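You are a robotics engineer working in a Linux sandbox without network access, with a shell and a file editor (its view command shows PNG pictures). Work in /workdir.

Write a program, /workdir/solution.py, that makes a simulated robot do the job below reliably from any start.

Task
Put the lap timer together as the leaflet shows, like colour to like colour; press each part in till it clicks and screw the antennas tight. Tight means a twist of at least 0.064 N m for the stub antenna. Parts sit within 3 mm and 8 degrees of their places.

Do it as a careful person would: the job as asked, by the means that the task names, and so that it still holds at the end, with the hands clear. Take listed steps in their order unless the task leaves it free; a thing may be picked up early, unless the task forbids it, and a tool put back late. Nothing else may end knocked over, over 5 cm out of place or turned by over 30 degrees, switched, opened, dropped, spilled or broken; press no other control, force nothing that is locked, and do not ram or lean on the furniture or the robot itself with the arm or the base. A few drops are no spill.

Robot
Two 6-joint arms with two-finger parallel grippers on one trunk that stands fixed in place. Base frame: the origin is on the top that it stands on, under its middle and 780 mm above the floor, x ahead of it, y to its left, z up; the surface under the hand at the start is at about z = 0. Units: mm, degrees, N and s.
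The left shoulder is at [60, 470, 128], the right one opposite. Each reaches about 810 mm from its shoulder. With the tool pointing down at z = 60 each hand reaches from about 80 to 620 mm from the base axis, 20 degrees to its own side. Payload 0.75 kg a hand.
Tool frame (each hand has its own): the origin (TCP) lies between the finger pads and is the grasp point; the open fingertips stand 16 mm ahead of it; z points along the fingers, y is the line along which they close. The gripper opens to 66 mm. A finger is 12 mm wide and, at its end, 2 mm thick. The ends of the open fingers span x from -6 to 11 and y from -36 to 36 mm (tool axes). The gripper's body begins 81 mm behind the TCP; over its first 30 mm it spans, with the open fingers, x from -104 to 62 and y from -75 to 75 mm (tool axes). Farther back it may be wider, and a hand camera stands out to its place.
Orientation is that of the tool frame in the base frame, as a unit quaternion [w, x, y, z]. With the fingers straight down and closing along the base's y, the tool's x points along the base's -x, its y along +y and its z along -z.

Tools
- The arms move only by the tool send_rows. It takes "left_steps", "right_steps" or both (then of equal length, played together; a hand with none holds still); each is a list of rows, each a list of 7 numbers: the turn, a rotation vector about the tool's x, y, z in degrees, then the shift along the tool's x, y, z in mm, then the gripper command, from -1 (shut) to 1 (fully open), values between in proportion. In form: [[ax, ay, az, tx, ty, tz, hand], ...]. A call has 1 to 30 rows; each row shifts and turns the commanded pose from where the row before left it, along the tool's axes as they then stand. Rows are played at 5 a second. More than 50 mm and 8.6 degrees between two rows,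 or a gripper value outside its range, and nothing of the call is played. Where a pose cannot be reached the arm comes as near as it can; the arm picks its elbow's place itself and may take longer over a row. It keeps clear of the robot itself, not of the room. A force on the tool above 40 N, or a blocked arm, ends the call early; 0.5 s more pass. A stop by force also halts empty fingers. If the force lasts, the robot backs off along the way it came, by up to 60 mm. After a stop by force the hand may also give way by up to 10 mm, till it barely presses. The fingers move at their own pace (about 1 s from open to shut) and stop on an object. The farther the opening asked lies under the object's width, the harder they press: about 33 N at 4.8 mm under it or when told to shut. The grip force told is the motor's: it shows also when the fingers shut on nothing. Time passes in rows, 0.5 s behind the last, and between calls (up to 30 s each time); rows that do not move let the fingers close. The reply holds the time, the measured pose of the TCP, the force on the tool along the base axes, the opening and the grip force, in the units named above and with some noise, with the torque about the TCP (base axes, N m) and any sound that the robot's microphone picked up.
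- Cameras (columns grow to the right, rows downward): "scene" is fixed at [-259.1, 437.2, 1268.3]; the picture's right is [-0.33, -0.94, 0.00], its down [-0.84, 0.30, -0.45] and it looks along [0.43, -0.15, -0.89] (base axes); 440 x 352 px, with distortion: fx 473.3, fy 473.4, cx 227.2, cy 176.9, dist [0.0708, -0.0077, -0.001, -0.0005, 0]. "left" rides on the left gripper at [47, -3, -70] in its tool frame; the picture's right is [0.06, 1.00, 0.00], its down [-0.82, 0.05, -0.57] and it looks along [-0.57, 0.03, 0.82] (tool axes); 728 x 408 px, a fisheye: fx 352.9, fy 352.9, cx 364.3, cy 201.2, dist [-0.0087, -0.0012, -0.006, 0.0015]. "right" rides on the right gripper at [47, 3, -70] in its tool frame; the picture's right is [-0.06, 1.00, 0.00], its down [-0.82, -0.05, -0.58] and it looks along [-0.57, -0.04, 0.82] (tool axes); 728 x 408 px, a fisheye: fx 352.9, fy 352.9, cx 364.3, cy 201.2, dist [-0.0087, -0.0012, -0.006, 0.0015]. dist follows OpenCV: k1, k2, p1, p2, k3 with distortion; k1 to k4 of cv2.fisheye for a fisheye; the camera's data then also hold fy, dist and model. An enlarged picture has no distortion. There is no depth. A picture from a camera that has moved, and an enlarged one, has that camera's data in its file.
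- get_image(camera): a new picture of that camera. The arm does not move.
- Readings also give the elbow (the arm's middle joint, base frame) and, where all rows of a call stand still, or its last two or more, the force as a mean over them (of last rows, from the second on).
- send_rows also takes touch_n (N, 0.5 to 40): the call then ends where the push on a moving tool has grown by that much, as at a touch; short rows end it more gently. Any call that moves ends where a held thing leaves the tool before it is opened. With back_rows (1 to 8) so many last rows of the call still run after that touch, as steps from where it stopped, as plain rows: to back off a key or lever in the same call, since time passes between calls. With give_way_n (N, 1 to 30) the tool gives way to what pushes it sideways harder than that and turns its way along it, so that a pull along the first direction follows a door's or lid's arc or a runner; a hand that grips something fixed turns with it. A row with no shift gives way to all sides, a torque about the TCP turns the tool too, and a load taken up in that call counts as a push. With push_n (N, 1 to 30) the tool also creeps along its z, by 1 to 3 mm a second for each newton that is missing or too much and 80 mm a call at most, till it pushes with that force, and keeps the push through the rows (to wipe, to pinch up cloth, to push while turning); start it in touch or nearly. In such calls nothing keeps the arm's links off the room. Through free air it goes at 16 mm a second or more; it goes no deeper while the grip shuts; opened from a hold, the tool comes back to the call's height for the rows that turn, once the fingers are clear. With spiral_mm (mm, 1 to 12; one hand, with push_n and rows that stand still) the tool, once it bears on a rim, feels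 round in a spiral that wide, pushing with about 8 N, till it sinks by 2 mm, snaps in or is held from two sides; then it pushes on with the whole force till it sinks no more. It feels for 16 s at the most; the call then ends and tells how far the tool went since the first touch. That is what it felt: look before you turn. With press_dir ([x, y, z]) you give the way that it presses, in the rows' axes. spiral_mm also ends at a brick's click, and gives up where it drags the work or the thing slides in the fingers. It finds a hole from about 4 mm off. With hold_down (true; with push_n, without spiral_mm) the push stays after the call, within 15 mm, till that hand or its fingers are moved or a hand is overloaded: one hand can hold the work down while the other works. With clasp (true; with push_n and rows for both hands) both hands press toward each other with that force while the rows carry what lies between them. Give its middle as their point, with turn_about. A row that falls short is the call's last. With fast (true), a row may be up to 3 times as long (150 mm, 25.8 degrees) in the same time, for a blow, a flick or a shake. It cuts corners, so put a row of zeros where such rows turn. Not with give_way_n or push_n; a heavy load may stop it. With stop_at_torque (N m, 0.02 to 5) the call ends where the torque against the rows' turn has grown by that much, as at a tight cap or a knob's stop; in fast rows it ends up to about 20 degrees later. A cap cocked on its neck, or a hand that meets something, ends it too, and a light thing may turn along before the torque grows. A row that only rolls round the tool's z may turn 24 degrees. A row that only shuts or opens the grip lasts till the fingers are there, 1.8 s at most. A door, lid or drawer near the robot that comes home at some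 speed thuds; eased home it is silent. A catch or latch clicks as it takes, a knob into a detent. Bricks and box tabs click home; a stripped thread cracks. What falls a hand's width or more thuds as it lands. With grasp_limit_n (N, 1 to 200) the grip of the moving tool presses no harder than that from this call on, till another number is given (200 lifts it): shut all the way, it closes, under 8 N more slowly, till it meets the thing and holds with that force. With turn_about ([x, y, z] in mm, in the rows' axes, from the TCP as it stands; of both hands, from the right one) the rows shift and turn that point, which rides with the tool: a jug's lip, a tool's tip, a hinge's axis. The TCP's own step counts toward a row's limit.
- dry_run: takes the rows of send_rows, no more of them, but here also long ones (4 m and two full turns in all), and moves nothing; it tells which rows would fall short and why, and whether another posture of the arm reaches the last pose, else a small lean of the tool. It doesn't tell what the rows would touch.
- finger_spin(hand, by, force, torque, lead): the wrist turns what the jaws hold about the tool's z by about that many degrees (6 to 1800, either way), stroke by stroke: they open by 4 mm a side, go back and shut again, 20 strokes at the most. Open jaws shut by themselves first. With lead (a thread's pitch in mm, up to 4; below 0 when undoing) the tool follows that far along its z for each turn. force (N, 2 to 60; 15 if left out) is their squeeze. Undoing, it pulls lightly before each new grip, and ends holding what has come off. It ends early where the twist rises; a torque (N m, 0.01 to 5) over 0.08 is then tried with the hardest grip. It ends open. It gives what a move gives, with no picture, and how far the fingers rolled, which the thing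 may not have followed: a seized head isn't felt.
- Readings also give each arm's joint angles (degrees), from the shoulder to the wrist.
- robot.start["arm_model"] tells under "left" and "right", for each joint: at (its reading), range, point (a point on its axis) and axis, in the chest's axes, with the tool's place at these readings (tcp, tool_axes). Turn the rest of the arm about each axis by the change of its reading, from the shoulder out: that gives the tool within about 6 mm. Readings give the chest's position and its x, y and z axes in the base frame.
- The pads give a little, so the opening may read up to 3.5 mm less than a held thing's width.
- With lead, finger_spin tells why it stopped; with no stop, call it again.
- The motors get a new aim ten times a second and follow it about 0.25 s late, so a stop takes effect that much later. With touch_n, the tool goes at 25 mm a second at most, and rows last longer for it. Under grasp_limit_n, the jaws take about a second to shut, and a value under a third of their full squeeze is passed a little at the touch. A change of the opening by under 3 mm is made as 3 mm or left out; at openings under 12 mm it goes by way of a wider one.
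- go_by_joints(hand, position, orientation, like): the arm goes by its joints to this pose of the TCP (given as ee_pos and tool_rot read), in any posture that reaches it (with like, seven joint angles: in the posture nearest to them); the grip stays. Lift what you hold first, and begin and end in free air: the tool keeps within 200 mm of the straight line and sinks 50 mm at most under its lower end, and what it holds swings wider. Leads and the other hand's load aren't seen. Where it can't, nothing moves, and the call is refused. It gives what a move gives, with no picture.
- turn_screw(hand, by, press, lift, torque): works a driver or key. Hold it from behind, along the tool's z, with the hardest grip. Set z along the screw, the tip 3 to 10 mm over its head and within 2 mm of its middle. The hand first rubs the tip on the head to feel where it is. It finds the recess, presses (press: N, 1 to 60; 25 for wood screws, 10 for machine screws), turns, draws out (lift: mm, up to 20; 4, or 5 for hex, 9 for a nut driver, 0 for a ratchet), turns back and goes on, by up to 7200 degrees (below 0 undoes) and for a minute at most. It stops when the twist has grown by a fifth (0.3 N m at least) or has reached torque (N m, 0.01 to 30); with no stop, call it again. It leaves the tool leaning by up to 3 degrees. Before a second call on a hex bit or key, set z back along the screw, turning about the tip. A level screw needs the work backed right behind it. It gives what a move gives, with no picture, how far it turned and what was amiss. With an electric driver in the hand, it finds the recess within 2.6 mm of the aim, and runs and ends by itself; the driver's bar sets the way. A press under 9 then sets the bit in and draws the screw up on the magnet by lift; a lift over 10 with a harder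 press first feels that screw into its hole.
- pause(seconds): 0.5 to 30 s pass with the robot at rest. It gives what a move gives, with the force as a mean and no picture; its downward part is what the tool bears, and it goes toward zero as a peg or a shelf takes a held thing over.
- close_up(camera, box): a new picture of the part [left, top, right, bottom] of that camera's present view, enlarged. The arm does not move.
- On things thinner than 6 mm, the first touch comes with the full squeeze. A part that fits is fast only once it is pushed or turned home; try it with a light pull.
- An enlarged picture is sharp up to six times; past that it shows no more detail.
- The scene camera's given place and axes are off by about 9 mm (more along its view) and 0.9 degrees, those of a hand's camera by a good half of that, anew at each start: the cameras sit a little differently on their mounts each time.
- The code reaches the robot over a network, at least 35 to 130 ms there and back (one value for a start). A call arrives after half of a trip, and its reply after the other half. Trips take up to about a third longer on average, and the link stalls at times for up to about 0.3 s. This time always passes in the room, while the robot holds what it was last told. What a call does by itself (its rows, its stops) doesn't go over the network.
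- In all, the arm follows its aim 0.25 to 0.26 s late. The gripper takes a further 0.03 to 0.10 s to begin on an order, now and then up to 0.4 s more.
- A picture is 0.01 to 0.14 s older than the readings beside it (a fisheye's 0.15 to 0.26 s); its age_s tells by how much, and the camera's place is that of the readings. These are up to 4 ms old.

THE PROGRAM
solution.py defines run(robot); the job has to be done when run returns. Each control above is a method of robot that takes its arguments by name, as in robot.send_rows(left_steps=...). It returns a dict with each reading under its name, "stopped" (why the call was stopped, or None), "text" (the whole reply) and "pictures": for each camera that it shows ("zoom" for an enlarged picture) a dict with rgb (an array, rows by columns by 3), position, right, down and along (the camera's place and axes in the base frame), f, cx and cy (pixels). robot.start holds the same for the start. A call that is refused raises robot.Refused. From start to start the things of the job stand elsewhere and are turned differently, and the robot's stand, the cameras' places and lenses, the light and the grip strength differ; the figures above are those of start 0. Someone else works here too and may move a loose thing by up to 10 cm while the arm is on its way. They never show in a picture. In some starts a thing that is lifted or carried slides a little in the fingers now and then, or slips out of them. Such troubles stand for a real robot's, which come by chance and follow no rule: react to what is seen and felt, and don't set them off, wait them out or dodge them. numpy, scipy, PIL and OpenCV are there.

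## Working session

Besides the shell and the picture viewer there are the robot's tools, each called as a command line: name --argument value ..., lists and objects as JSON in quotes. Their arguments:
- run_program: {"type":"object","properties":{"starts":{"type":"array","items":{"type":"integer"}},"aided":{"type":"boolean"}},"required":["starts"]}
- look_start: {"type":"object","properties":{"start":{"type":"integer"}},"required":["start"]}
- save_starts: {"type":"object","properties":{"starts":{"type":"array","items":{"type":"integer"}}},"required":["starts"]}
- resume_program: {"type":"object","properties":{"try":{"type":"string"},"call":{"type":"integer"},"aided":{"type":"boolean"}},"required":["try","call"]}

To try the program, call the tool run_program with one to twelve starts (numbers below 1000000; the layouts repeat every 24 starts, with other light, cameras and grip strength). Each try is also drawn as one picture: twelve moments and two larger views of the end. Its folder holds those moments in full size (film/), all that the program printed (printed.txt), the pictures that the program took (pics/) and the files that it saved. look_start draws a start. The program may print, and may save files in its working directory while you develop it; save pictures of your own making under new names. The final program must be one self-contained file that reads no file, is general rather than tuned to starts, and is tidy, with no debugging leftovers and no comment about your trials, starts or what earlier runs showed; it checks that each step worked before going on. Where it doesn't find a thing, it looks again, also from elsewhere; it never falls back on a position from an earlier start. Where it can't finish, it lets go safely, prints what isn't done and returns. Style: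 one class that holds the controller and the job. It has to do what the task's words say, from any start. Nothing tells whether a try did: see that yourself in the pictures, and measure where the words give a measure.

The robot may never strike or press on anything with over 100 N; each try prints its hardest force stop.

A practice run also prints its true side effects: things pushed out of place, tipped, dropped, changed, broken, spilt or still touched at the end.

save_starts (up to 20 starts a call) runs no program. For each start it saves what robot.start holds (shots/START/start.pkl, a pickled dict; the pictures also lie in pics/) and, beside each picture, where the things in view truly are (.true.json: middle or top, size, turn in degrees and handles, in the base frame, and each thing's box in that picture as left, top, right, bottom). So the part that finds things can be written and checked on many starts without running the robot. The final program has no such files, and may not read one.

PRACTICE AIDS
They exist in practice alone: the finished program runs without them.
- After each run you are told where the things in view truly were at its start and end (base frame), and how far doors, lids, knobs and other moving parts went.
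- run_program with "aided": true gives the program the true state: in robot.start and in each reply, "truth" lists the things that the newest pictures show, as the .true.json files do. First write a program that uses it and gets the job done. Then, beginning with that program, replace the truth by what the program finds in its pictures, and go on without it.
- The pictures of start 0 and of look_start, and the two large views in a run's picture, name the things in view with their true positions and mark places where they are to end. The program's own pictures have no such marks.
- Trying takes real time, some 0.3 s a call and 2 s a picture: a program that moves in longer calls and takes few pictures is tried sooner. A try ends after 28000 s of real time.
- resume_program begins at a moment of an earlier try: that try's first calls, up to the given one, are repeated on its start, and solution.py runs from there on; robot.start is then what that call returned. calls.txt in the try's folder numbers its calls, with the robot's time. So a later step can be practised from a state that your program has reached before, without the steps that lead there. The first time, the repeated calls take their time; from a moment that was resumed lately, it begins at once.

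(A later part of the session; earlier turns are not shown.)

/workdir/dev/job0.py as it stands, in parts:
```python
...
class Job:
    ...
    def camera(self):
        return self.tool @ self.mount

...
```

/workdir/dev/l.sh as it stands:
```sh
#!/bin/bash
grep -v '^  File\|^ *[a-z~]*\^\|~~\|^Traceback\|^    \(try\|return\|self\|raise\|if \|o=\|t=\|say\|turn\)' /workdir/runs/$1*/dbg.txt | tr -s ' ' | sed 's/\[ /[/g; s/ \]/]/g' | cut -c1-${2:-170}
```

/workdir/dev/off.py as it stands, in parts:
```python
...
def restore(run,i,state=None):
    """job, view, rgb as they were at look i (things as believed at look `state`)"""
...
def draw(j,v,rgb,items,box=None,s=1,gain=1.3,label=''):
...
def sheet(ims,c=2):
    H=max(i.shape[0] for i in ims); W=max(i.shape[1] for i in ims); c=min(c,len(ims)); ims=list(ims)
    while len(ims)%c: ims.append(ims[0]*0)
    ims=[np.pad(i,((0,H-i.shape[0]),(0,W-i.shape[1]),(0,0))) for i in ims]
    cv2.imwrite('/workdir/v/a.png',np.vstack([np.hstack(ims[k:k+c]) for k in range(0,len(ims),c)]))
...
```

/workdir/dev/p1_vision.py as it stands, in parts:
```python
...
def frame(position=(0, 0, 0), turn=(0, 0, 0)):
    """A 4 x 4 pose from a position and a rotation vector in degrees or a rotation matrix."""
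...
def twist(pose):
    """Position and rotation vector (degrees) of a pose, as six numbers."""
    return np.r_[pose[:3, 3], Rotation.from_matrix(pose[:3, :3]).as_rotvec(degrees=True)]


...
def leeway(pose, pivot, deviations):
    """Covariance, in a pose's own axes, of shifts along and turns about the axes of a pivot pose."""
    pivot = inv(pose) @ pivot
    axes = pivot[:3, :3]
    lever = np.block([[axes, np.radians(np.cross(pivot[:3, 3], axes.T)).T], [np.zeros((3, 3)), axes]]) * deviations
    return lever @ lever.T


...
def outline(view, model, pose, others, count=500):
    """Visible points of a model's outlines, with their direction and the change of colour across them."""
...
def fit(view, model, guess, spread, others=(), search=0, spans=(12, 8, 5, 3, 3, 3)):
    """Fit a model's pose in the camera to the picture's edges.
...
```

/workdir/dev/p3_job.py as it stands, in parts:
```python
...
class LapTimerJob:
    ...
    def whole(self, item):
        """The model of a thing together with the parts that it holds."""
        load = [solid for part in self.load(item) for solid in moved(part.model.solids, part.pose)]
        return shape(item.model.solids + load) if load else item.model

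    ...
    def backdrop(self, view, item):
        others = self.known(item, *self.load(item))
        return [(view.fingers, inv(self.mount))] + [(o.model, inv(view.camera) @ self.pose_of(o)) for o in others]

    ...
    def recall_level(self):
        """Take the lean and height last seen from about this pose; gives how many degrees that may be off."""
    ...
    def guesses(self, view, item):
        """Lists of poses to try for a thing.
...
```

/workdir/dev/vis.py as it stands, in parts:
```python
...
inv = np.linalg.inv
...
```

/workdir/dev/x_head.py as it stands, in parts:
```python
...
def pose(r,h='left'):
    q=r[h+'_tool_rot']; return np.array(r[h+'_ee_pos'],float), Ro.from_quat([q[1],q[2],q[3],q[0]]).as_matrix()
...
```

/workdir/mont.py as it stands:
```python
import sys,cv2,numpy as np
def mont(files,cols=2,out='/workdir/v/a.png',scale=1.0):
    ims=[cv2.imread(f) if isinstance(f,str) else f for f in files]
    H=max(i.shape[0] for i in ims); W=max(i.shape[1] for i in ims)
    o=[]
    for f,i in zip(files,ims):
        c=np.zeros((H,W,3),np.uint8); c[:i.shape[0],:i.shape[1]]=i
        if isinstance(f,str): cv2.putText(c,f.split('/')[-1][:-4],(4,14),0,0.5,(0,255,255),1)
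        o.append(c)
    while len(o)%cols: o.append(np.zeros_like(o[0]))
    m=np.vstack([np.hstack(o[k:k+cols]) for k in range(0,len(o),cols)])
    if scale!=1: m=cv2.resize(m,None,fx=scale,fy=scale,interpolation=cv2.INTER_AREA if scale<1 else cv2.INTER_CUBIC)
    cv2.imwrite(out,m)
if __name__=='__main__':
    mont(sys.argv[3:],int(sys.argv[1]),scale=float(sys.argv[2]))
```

View /workdir/v/a.png

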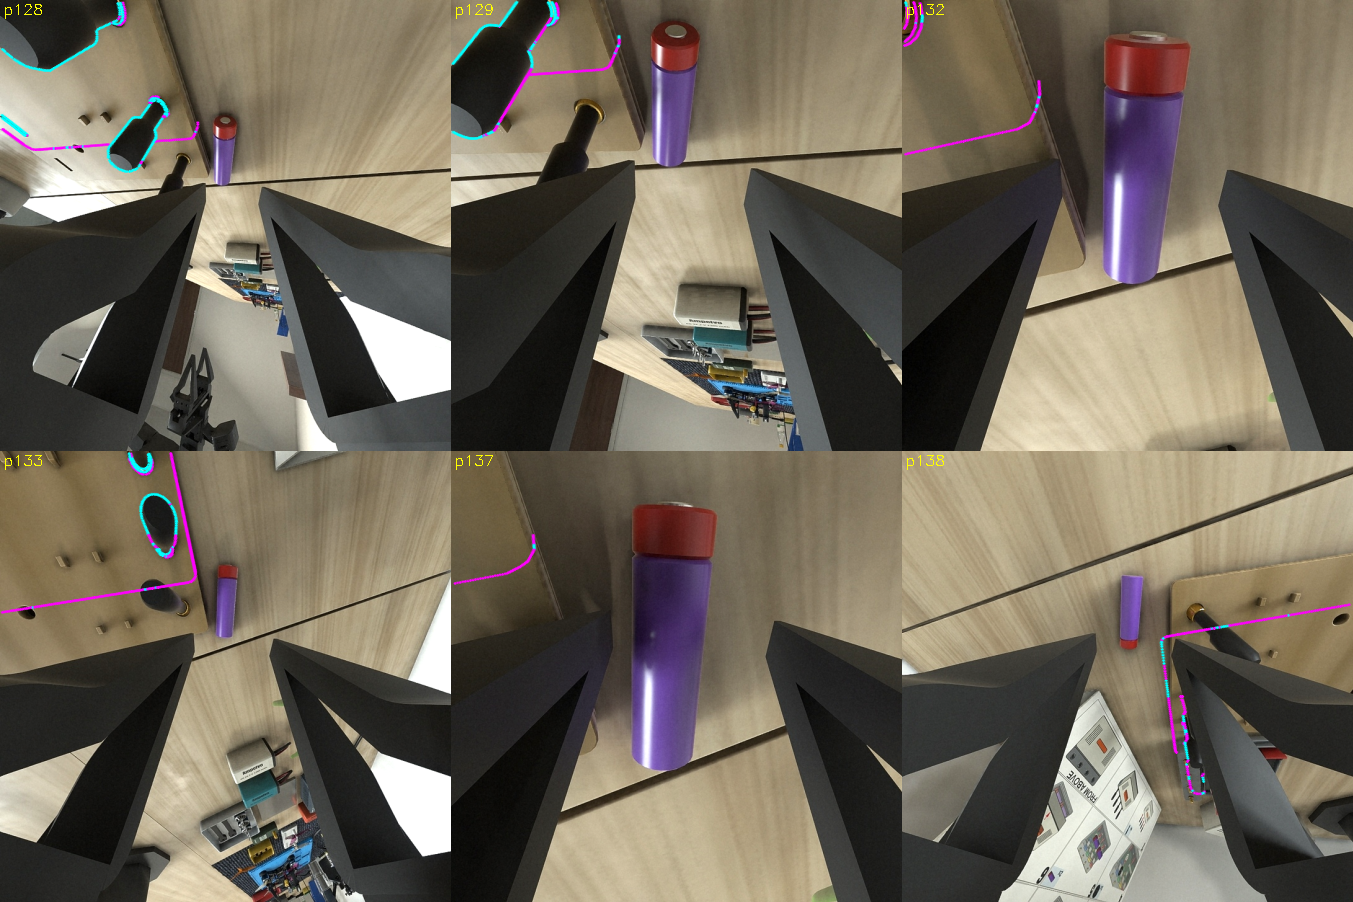

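```bash
cd /workdir/dev; cat > t.py <<'E'
from off import *
R='042_start29'
j,v,rgb=restore(R,128)
j.recall_level()
model,back=j.whole(j.rack),j.backdrop(v,j.rack)
def refine(pose,others,spans):
    return fit(v,model,inv(v.camera)@pose,leeway(pose,frame(pose[:3,3]),(8,8,4,3,3,6)),others,spans=spans)
poses=next(j.guesses(v,j.rack))
rough=[refine(p,back[:1],(int(v.f/25),4)) for p in poses]
for f in sorted(rough,key=merit)[::-1][:14]:
    g=refine(v.camera@f.pose,back,(12,8,5,3,3,3)); print('%.2f %d'%(f.score,f.count),twist(v.camera@f.pose),'-> %.2f %d'%(g.score,g.count),twist(v.camera@g.pose),len(outline(v,model,g.pose,()).points))
E
python3 t.py; ./l.sh 042_start29 200 | tail -75 | cut -c1-150 | grep -v 'base\|stroke' | head -60
```

```text
0.80 437 [324.8 122.   -0.1   1.   -0.2  -2.7] -> 0.84 435 [324.4 121.4  -0.1   0.9  -0.1  -2.3] 435
0.61 527 [320.8  29.6  -1.3   0.7  -0.   -2.4] -> 0.68 478 [320.8  29.4  -1.4   0.8  -0.1  -2.3] 553
0.46 365 [308.5 150.   -0.7   0.9   0.9   9.4] -> 0.75 363 [314.4 151.1   2.    0.7   0.3   8.8] 366
0.33 490 [327.5  88.3  -1.5   0.7  -0.  -12.4] -> 0.35 487 [328.5  90.   -1.3   0.7   0.  -13.7] 504
0.31 415 [314.4 109.8   3.3   0.1  -0.2   5. ] -> 0.48 423 [313.3 109.6   0.2   0.9   0.6   5.7] 423
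0.16 533 [388.8 126.2  -0.8   0.7   1.2  -9.9] -> 0.16 550 [391.1 127.7   2.1   0.   -0.1 -10.1] 548
0.17 448 [329.8 149.    2.5   0.1   0.1  10.8] -> 0.27 453 [327.9 148.6   3.    0.4  -0.6  11.1] 451
0.17 456 [329.  128.1   0.3   0.2   1.1  -1.7] -> 0.28 497 [330.  126.5  -0.2   0.3   1.6  -2.6] 506
0.16 490 [326.2  45.7   0.2   0.4   0.3 -11.5] -> 0.22 491 [325.7  39.6   0.3  -0.5  -0.2  -8.6] 579
0.15 490 [324.6  31.1  -0.5  -0.9   0.8   2. ] -> 0.23 485 [324.5  31.1  -1.1  -1.2   1.7  -0.7] 574
0.15 501 [365.   67.2  -1.   -0.2   0.5 -14. ] -> 0.14 517 [363.9  65.6  -2.2  -0.2   0.7 -13.2] 527
0.13 609 [330.3 129.3   1.1  -0.6   0.8 -13.2] -> 0.33 498 [326.8 125.4   2.3  -0.2   1.3  -7.2] 486
0.14 518 [383.5  84.2  -1.4   0.3   0.7 -12.7] -> 0.17 533 [384.4  84.3   1.1  -0.9  -0.3 -12.4] 533
0.15 424 [282.4  31.    1.7   1.5   1.8  -1.6] -> 0.14 429 [281.9  30.7   1.5   1.7   2.   -1.8] 498
 p278 seek antenna 0.34 [493.5 207.1 9.2 -74.5 65.7 74.4] 1s
 travelled 3s #1135 t 1693.5 tool [301.9 290.9 204.3 -0.2 -1.2 -35.] F [4.71, -3.39, 2.5] T [0.07, 0.14, -0.05] w 66.0 elb 469.2
 p279 rack 0.81 324 [318.4 92.3 -3.7] lean [-0.9 -0.7] rise 0.7 
 p279 seek antenna 0.44 [428. 181.9 10.7 -122.8 8.9 123.1] 1s
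 travelled 3s #1137 t 1697.0 tool [198.4 163.8 201.1 -0. -0. -35.] F [-2.81, 4.71, -3.11] T [-0.11, -0.15, -0.01] w 66.0 elb 433.0
 p280 rack 0.72 477 [310.4 95.4 -3.6] lean [-1.5 -0.6] rise 2.4 
 p280 seek antenna 0.18 [381.2 22.5 3.8 -5.3 9.3 -3.9] 0s
 travelled 3s #1139 t 1700.0 tool [300.8 29.2 200. 0.4 -0.3 -35.] F [-4.4, 8.23, -3.88] T [-0.19, -0.04, 0.0] w 66.0 elb 287.1
 p281 rack 0.65 777 [305.7 89.3 -3.4] lean [-1. -0.6] rise 2.3 
 p281 seek antenna 0.41 [479.8 210.4 9.5 -73.9 64.4 75.8] 1s
 travelled 3s #1141 t 1703.8 tool [450.5 113.7 193.3 -13.9 -4.2 -34.7] F [-7.08, 6.03, -2.46] T [0.14, 0.1, -0.03] w 66.0 elb 345.9
 p282 rack 0.66 498 [309.8 83.5 -3.6] lean [-0.3 -0.6] rise 3.5 
 p282 seek antenna 0.41 [494.9 208.8 8.1 -84.5 57.9 84.1] 1s
 travelled 3s #1143 t 1707.2 tool [402.6 227.1 192. -0.8 0.7 -35.] F [6.99, -5.18, 1.06] T [-0.11, -0.04, 0.0] w 66.0 elb 399.0
 p283 rack 0.72 609 [315.9 89.3 -3.3] lean [-0.9 -0.5] rise 0.5 
 p283 seek antenna 0.33 [501. 209.8 9. -81.4 60. 82.1] 1s
 travelled 3s #1145 t 1711.1 tool [300.1 461.2 202.6 -0.6 -0.6 -0.3] F [4.81, -0.59, 1.46] T [-0.03, -0.18, -0.02] w 66.0 elb 472.0
 p284 rack 0.84 93 [323.5 93.8 -3.8] lean [-1. -0.3] rise 0.9 
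 p284 seek antenna 0.41 [220.8 196.7 11.7 -4.2 88.4 4.4] 1s
 travelled 3s #1147 t 1714.5 tool [240.1 303.8 192.1 -5.1 13.9 -34.3] F [-3.56, 2.35, -3.03] T [-0.04, -0.21, 0.0] w 66.0 elb 476.2
 p285 rack 0.82 247 [316.7 95.6 -4.] lean [-1.5 -1.4] rise 0.4 
 p285 seek antenna 0.30 [406.3 243.6 30.3 -21.4 -0.8 4.3] 1s
TROUBLE the antenna was not found
===== antenna #1148 p286
 travelled 3s #1149 t 1717.8 tool [405.5 228. 199. 0.6 1.2 -35.4] F [-5.18, 3.72, -1.86] T [0.02, 0.15, 0.02] w 66.0 elb 395.0
 p286 rack 0.72 601 [316.3 89.3 -3.3] lean [-0.9 -0.4] rise 0.6 
 p286 seek antenna 0.34 [466.4 286.2 8.7 46.2 81. -46.4] 1s
 travelled 4s #1151 t 1722.2 tool [410.9 229. 196.1 0.3 -0. 34.9] F [6.84, -4.89, 2.51] T [0.11, 0.19, -0.01] w 66.0 elb 396.0
 p287 rack 0.57 409 [315. 85.2 -3.6] lean [-2.4 -1.1] rise -6.9 multi 0.44 
 p287 seek antenna 0.29 [481.6 288.6 8.7 67.7 70.6 -67.4] 1s
 travelled 6s #1153 t 1727.7 tool [406.2 231.6 204.4 1.4 1.6 -69.4] F [1.78, -1.37, -1.99] T [-0.01, 0.14, 0.03] w 66.0 elb 395.9
 p288 rack 0.74 410 [315.7 87.5 -3.5] lean [-0.9 -0.4] rise 0.7 
 p288 seek antenna 0.40 [493.4 207.5 9.4 -74.4 65.6 74.4] 1s
 travelled 4s #1155 t 1731.4 tool [303. 290.8 205.2 -0.3 -1.5 -35.5] F [4.58, -2.96, 1.86] T [0.07, 0.01, -0.02] w 66.0 elb 469.1
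 p289 rack 0.81 326 [318.5 92.2 -3.7] lean [-0.9 -0.7] rise 0.7 
 p289 seek antenna 0.40 [348.2 190.7 13.3 2.1 90.7 -2.1] 1s
 travelled 5s #1157 t 1734.8 tool [197.4 163.1 201.6 -0.2 -0.1 -35.1] F [-2.67, 4.84, -3.26] T [-0.16, -0.12, -0.01] w 66.0 elb 433.9
 p290 rack 0.72 477 [310.5 95.2 -3.6] lean [-1.5 -0.6] rise 2.5 
 p290 seek antenna 0.19 [385.1 21.9 4.5 -4.5 -10. -3.2] 0s
 travelled 4s #1159 t 1737.8 tool [301.4 29.8 199.7 0.5 -0.2 -34.5] F [-4.48, 8.38, -3.35] T [-0.14, -0.12, -0.03] w 66.0 elb 285.9
 p291 rack 0.68 782 [305.8 89.5 -3.4] lean [-1. -0.6] rise 2.2 
 p291 seek antenna 0.42 [480.5 213. 8.6 -74.2 66.1 74.1] 1s
 travelled 4s #1161 t 1741.4 tool [449.8 113.3 190.5 -13.6 -4.2 -34.5] F [-5.15, 4.45, -1.91] T [0.14, 0.05, 0.0] w 66.0 elb 346.1
 p292 rack 0.66 503 [309.1 84.2 -3.6] lean [-0.3 -0.6] rise 3.5 
 p292 seek antenna 0.40 [494.8 209.7 7.2 -84.8 58.5 83.6] 1s
 travelled 4s #1163 t 1744.7 tool [403.3 225.6 191.9 -1.1 0.6 -35.5] F [7.07, -4.92, 1.15] T [-0.14, -0.12, 0.0] w 66.0 elb 398.0
 p293 rack 0.73 619 [315.6 89.2 -3.4] lean [-0.9 -0.5] rise 0.7 
 p293 seek antenna 0.32 [491.9 207.5 9.1 -74.2 65.9 74.4] 1s
 travelled 4s #1165 t 1748.4 tool [299.7 463.3 204.1 -0.7 -0.4 -0.1] F [4.68, -0.36, 1.47] T [0.04, -0.19, -0.04] w 66.0 elb 471.8
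 p294 rack 0.81 100 [323.2 94.2 -3.9] lean [-1. -0.3] rise 0.9 
 p294 seek antenna 0.35 [292.6 382.1 7.9 -0.5 90.1 0.5] 1s
 travelled 4s #1167 t 1751.6 tool [238.4 303.4 190.4 -4.9 13.6 -34.7] F [-3.49, 2.45, -3.26] T [-0.05, -0.2, 0.02] w 66.0 elb 475.9
 p295 rack 0.82 248 [316.7 95.8 -4.] lean [-1.5 -1.3] rise 0.3 
 p295 seek antenna 0.22 [413.3 245.4 32.3 -20. -10.3 2.3] 1s
TROUBLE the antenna was not found
 travelled 4s #1169 t 1754.9 tool [370.3 396.6 256.5 -0.7 11.5 -0.4] F [-5.25, 1.41, -3.55] T [-0.09, -0.18, 0.01] w 66.0 elb 457.0
FZ [-5.8 -5.4 -1.1 3.3 4.1 15.4]
WALL 3459 {'send_rows': 2475, 'close_up': 668} cpu 272 calls 1169 pics 296 t 1754.9
```

```bash
cd /workdir/dev; ./l.sh 042_start29 200 | awk '/===== antenna/{n++} n>=4&&n<=5' | cut -c1-175 | head -50
```

```text
===== antenna #996 p218
 grip cost 5 tool [383.4 12. 72.5 0. 0. -19.1] open 34 0.2s
 travelled 4s #997 t 1448.8 tool [384.5 9.9 140.5 -0.4 -0.8 -19.2] F [-4.94, 6.81, -1.23] T [-0.01, -0.04, -0.01] w 33.8 elb 245.9
 p218 rack 0.37 521 [309. 86.5 -4.1] lean [-1.2 -1.] rise 3.6 multi 0.37 FAILED
 p218 seek rack 0.40 [307.3 84.5 -5.4 -0. -3.4 -3.4] 4s
 p218 sight 0.09/104 0.67/236 [380. 15.4 5.8 -17.9 -20.7 -5.3]
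 p219 sight 0.46/263 0.10/263 [378. 14.4 7. -21.1 -19.4 -6.1]
 p220 sight 0.92/301 [381.1 9.9 9.7 -25.2 -22.2 -6.2]
 reached [0.2 0.3 0.9]
 grip #1005 t 1462.9 tool [356.6 38.4 67.2 -18.3 -22.4 -20.7] F [-1.45, 2.27, 0.77] T [0.04, 0.12, 0.04] w 14.5 elb 328.9
 travelled 7s #1009 t 1469.3 tool [409.2 230. 133.1 1.6 3.3 -27.7] F [0.84, -0.4, 2.65] T [0.07, 0.18, 0.04] w 14.5 elb 386.0
 p221 base 0.83 226 [342.5 293.3 2.6] lean [-0.2 -1.2] rise 0.3 
 held 0.79 0.79/5 [4.8 -0.9 -68.9 -1.5 -4. 15.] miss [2.2 -1.1 28.1] h 28.1
 p222 base 0.80 201 [342.1 293.5 2.6] lean [-0.1 -1.2] rise 0.1 
 held 0.86 0.86/5 [4.8 -1. -68.8 -1.7 -4.1 15.] miss [0.5 -0.2 12.2] h 12.2
 p223 base 0.81 199 [342.2 293.7 2.5] lean [-0.1 -1.3] rise 0.2 
 held 0.88 0.88/5 [4.6 -1.1 -68.9 -1.7 -3.8 15.] miss [-0.5 0.9 6.6] h 6.6
 peck from [-0.4 -0.5 1.8] #1015
 p224 base 0.81 179 [341.7 293.5 2.5] lean [-0.2 -1.3] rise 0.1 
 held 0.92 0.92/5 [4.7 -0.9 -68.8 -1.5 -4. 15.] miss [0.6 -0.9 -2.1] h -2.1
 before #1017 t 1476.7 tool [407.6 229.3 102.9 1.8 3.5 -27.4] F [1.2, 0.6, 2.9] T [0.06, 0.2, 0.03] w 14.5 elb 382.0
 ! call 1018 ["stopped in row 3: touch"]
 pushed #1019 t 1480.0 tool [406.6 230.6 104. 2.2 4.2 -27.3] F [-5.73, 4.43, -1.61] T [-0.14, -0.11, 0.03] w 14.5 elb 380.8
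 travelled 3s #1026 t 1490.5 tool [406.7 229.5 141.5 -0.1 -0.4 -31.7] F [-0.28, -0.15, 1.74] T [-0.04, -0.11, 0.01] w 24.5 elb 395.0
 p225 base 0.65 240 [342.3 293.5 2.7] lean [0. -1.2] rise 0.5 
 p225 sight 0.09/234 0.19/220 None
TROUBLE the antenna is not where it was
===== antenna #1028 p226
 travelled 1s #1029 t 1495.2 tool [409.4 230. 209.1 -0.6 -1. -34.7] F [0.72, -0.42, -3.6] T [-0.08, -0.18, -0.03] w 66.0 elb 400.1
 p226 base 0.85 263 [343. 292.4 3.] lean [-0.4 -1.1] rise 1.0 
 p226 rack 0.76 621 [318.6 89. -3.3] lean [-0.6 -0.9] rise 1.1 
 p226 seek antenna 0.36 [495.9 207.1 9.1 -74.4 65.7 74.5] 1s
 travelled 4s #1031 t 1499.3 tool [408.6 231.2 206.2 -0.5 -0.5 34.6] F [6.24, -3.91, 2.95] T [0.04, 0.14, 0.01] w 66.0 elb 399.9
 p227 base 0.92 403 [341.4 292.9 2.9] lean [-0.9 -0.8] rise 1.3 
 p227 rack 0.64 410 [316.1 85.9 -3.7] lean [-2. -1.3] rise -6.5 multi 0.48 
 p227 seek antenna 0.36 [499.3 205.5 7.6 -82.5 60. 82.2] 1s
 travelled 6s #1033 t 1504.6 tool [405.7 230.8 208.3 1.3 -0.2 -69.6] F [-2.74, 2.17, -2.68] T [-0.13, -0.08, -0.01] w 66.0 elb 398.2
 p228 base 0.83 270 [341.7 292. 2.9] lean [-0.7 -0.7] rise 1.2 
 p228 rack 0.76 417 [316.5 87. -3.6] lean [-0.8 -0.7] rise 1.2 
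 p228 seek antenna 0.34 [494.4 207.3 9.1 -74.4 65.9 74.2] 1s
 travelled 4s #1035 t 1508.1 tool [303. 291.5 200.1 0.4 0.5 -35.2] F [4.62, -3.4, 2.14] T [0.13, 0.12, -0.02] w 66.0 elb 466.0
 p229 base 0.81 398 [344.9 297.4 2.7] lean [-0.7 -0.8] rise 0.7 
 p229 rack 0.79 307 [318.6 92.7 -3.7] lean [-0.8 -0.8] rise 0.7 
 p229 seek antenna 0.30 [396.9 63.2 4.8 -19.1 -11.4 -4.1] 1s
 travelled 3s #1037 t 1511.4 tool [197.3 163.8 199.7 -0.5 0. -35.1] F [-2.19, 4.82, -2.43] T [0.07, 0.0, -0.01] w 66.0 elb 433.9
 p230 base 0.91 246 [337.8 302.5 2.8] lean [-1.4 -0.3] rise 1.4 
 p230 rack 0.69 480 [310.2 97. -3.7] lean [-1.4 -0.4] rise 1.6 
 p230 seek antenna 0.27 [484.7 180. 6.6 -66.7 71.6 66.] 1s
 travelled 3s #1039 t 1514.7 tool [299.4 27.8 201.8 -0. 0.2 -34.7] F [-4.48, 8.74, -3.7] T [-0.2, -0.08, -0.01] w 66.0 elb 285.8
 p231 base 0.68 204 [331.5 303.6 3.4] lean [-1. -0.6] rise 2.4 
```

```bash
cd /workdir/dev; cat > t.py <<'E'
import glob,collections,re
R=collections.defaultdict(list)
for f in sorted(glob.glob('/workdir/runs/042*/dbg.txt')+glob.glob('/workdir/runs/037*/dbg.txt')):
    hs=None
    for l in open(f):
        if l.startswith('====='): n=l.split('#')[0].split()[-1]; hs=None
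        if 'peck from' in l: hs=[]
        if hs is not None and 'held' in l and ' h ' in l: hs.append(l.split()[-1])
        if 'before' in l and hs: z=float(l.split('tool [')[1].split()[2]); keep=hs; hs=None
        elif 'pushed' in l and keep: R[n].append('>'.join(keep)+'(%.0f)'%(float(l.split('tool [')[1].split()[2])-z)); keep=None
for k,v in R.items(): print(k,len(v),' '.join(v))
E
python3 t.py
```

```text
card 95 -1.2>-2.3(-7) -2.2(-6) -1.9>-2.3(-7) -1.8>-2.2(-6) -1.7>-2.9(-5) -1.9>-2.3(-5) -2.5(-5) -1.6>-2.0(-6) -1.4>-2.8(-6) -1.5>-2.2(-6) -1.7>-2.2(-6) -2.1(-6) -1.8>-2.2(-6) -1.5>-2.5(-6) -2.4(-6) -1.6>-2.3(-7) -2.1(-6) -2.4(-6) -2.3(-6) -3.1(-6) -1.8>-2.3(-6) -2.6(-6) -2.9(-6) -3.1(-5) -2.1(-6) -3.3(-5) -2.3(-6) -3.6(-6) -2.2(-7) -2.3(-7) -1.8>-2.5(-6) -3.2(-4) -2.5(-5) -2.6(-5) -2.6(-5) -1.5>-2.5(-6) -1.6>-2.2(-7) -2.4(-6) -1.8>-2.8(-6) -2.5(-6) -2.4(-6) -1.6>-2.5(-6) -1.8>-3.4(-7) -1.5>-2.2(-6) -2.6(-5) -1.6>-2.1(-6) -1.7>-2.2(-6) -2.2(-7) -1.9>-3.2(-6) -1.3>-2.2(-7) -2.3(-6) -2.0(-6) -1.8>-3.1(-4) -2.6(-5) -1.6>-2.1(-5) -1.8>-3.0(-6) -2.1(-6) -2.0(-6) -2.5(-6) -3.0(-7) -1.7>-2.0(-7) -1.3>-2.6(-6) -2.6(-6) -1.8>-3.2(-5) -2.4(-6) -2.4(-7) -2.3(-6) -3.0(-6) -3.2(-5) -2.0>-2.9(-6) -1.9>-3.2(-5) -2.6(-6) -2.2(-6) -2.8(-7) -1.4>-2.2(-6) -3.0(-5) -1.8>-3.3(-5) -1.4>-2.4(-6) -2.0>-3.0(-6) -1.8>-2.5(-6) -1.8>-2.9(-6) -2.0>-2.7(-7) -2.5(-5) -2.0>-2.4(-6) -1.9>-2.1(-6) -2.3(-6) -1.4>-2.0(-6) -3.2(-6) -2.9(-6) -2.4(-8) -2.5(-6) -2.1(-6) -1.9>-2.8(-6) -2.0>-2.8(-6) -1.5>-2.7(-6)
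processor 22 -1.7>-2.1(-6) -2.7(-6) -2.2(-6) -1.8>-2.7(-6) -2.2(-6) -3.2(-6) -2.8(-6) -2.3(-6) -2.0>-3.1(-6) -1.9>-2.6(-6) -1.9>-2.2(-6) -2.7(-6) -5.5(-6) -2.8(-6) -3.1(-6) -2.6(-6) -2.4(-6) -2.7(-6) -1.9>-2.6(-6) -2.3(-6) -3.0(-6) -2.5(-6)
beeper 24 -2.5(-4) -3.4(-3) -1.5>-3.3(-4) -1.9>-4.0(-4) -4.5(-3) -2.4(-4) -2.8(-4) -3.8(-2) -2.2(0) -2.9(-6) -2.0(-5) -3.7(-3) -4.0(-2) -1.9>-4.2(-4) -2.4>-2.6(0) -2.7>-3.1(1) -3.0(-4) -3.8(-3) -3.1(-3) -2.8(-4) -3.7(-3) -3.3(-3) -3.0(-4) -1.5>-2.9(-5)
cell 42 -6.6(-8) -4.0(-13) -6.3>-4.5(-11) -5.1(-8) -3.2(-12) -2.3(-12) -4.2(-13) -3.9(-13) -3.2(-12) -3.7>-4.8(-12) -5.8(-10) -6.0(-8) -4.3(-12) -3.3>-3.4(-14) -0.6>-4.4(-8) -5.8(-9) -5.4(-9) -3.3(-10) -5.9(-8) -3.6(-12) -4.9(-11) -4.5(-9) -3.4>-5.6(-8) -5.1(-12) -5.2(-9) -3.2(-12) -5.8(-9) -4.0(-11) -4.4(-12) -3.1(-15) -5.8(-10) -4.4(-15) -2.7>-6.3(-8) -5.7(-8) -4.9(-10) -5.7(-10) -3.6(-12) -4.8(-11) -3.7(-11) -4.8(-12) -5.8(-11) -2.7(-12)
hood 20 -2.0(1) -3.5>-2.9(-4) -2.1>-3.1(-2) -6.9(-3) -2.1(-4) -3.4(-3) -4.4(-2) -4.4(-2) -1.9>-2.0(-6) -2.1(-3) -4.7(-1) -3.2(-3) -4.2(-2) -1.2>-2.8(-4) -4.5(-1) -3.7(-2) -3.5(-2) -4.0(-2) -3.1(-1) -4.0(-2)
antenna 68 -2.0(-3) -4.1(-1) -4.2(-1) -1.6>-2.3(-3) -2.6(-2) -1.9>-3.5(-1) -1.3>-3.6(-2) -2.0(-4) -4.8(0) -3.1(-1) -3.3(-2) -2.4(-4) -4.9(-0) -4.1(-0) -1.6>-3.1(-2) -1.9>-4.1(-1) -2.0>-3.7(-1) -3.1(-2) -1.7>-3.6(-0) -2.1(-4) -2.7(-3) -1.1>-3.3(-2) -4.9(0) -1.6>-4.3(-1) -1.0>-3.6(-1) -3.6(-1) -3.3(-1) -2.1(1) -3.5(-1) -2.3(-3) -1.9>-4.0(-2) -1.4>-2.1(-3) -1.4>-4.7(-1) -2.8(-2) -0.7>-2.7(-4) -2.4(-3) -0.8>-2.5(-2) -1.8>-3.2(-2) -1.1>-4.7(-0) -1.5>-2.6(-2) -1.3>-3.0(-1) -4.2(0) -2.5(-2) -2.8(-3) -3.2(-2) -1.0>-3.0(-2) -3.0(-2) -2.3(-4) -3.3(-1) -2.5(-2) -3.1(-1) -2.0>-3.0(-3) -4.0(0) -2.0(-3) -3.6(-2) -3.4(-2) -3.3(-0) -1.8>-2.7(-2) -1.3>-2.3(-3) -3.0(-3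) -3.7(-1) -2.1(-3) -0.8>-2.9(-2) -1.8>-3.1(-2) -3.1(-2) -1.7>-3.3(-2) -1.4>-3.1(-3) -2.1(-4)
```

```bash
cd /workdir/dev; cat > t.py <<'E'
from off import *
R='042_start29'
ims=[]
for i in (224,225,226,228):
    j,v,rgb=restore(R,i); ims.append(draw(j,v,rgb,[j.held] if j.held else [],s=0.8,gain=1.2,label='p%d'%i))
sheet(ims,2)
print(twist(j.room[-1].pose))
E
python3 t.py
```

```text
[490. 304.   0.   0.   0.   6.]
```

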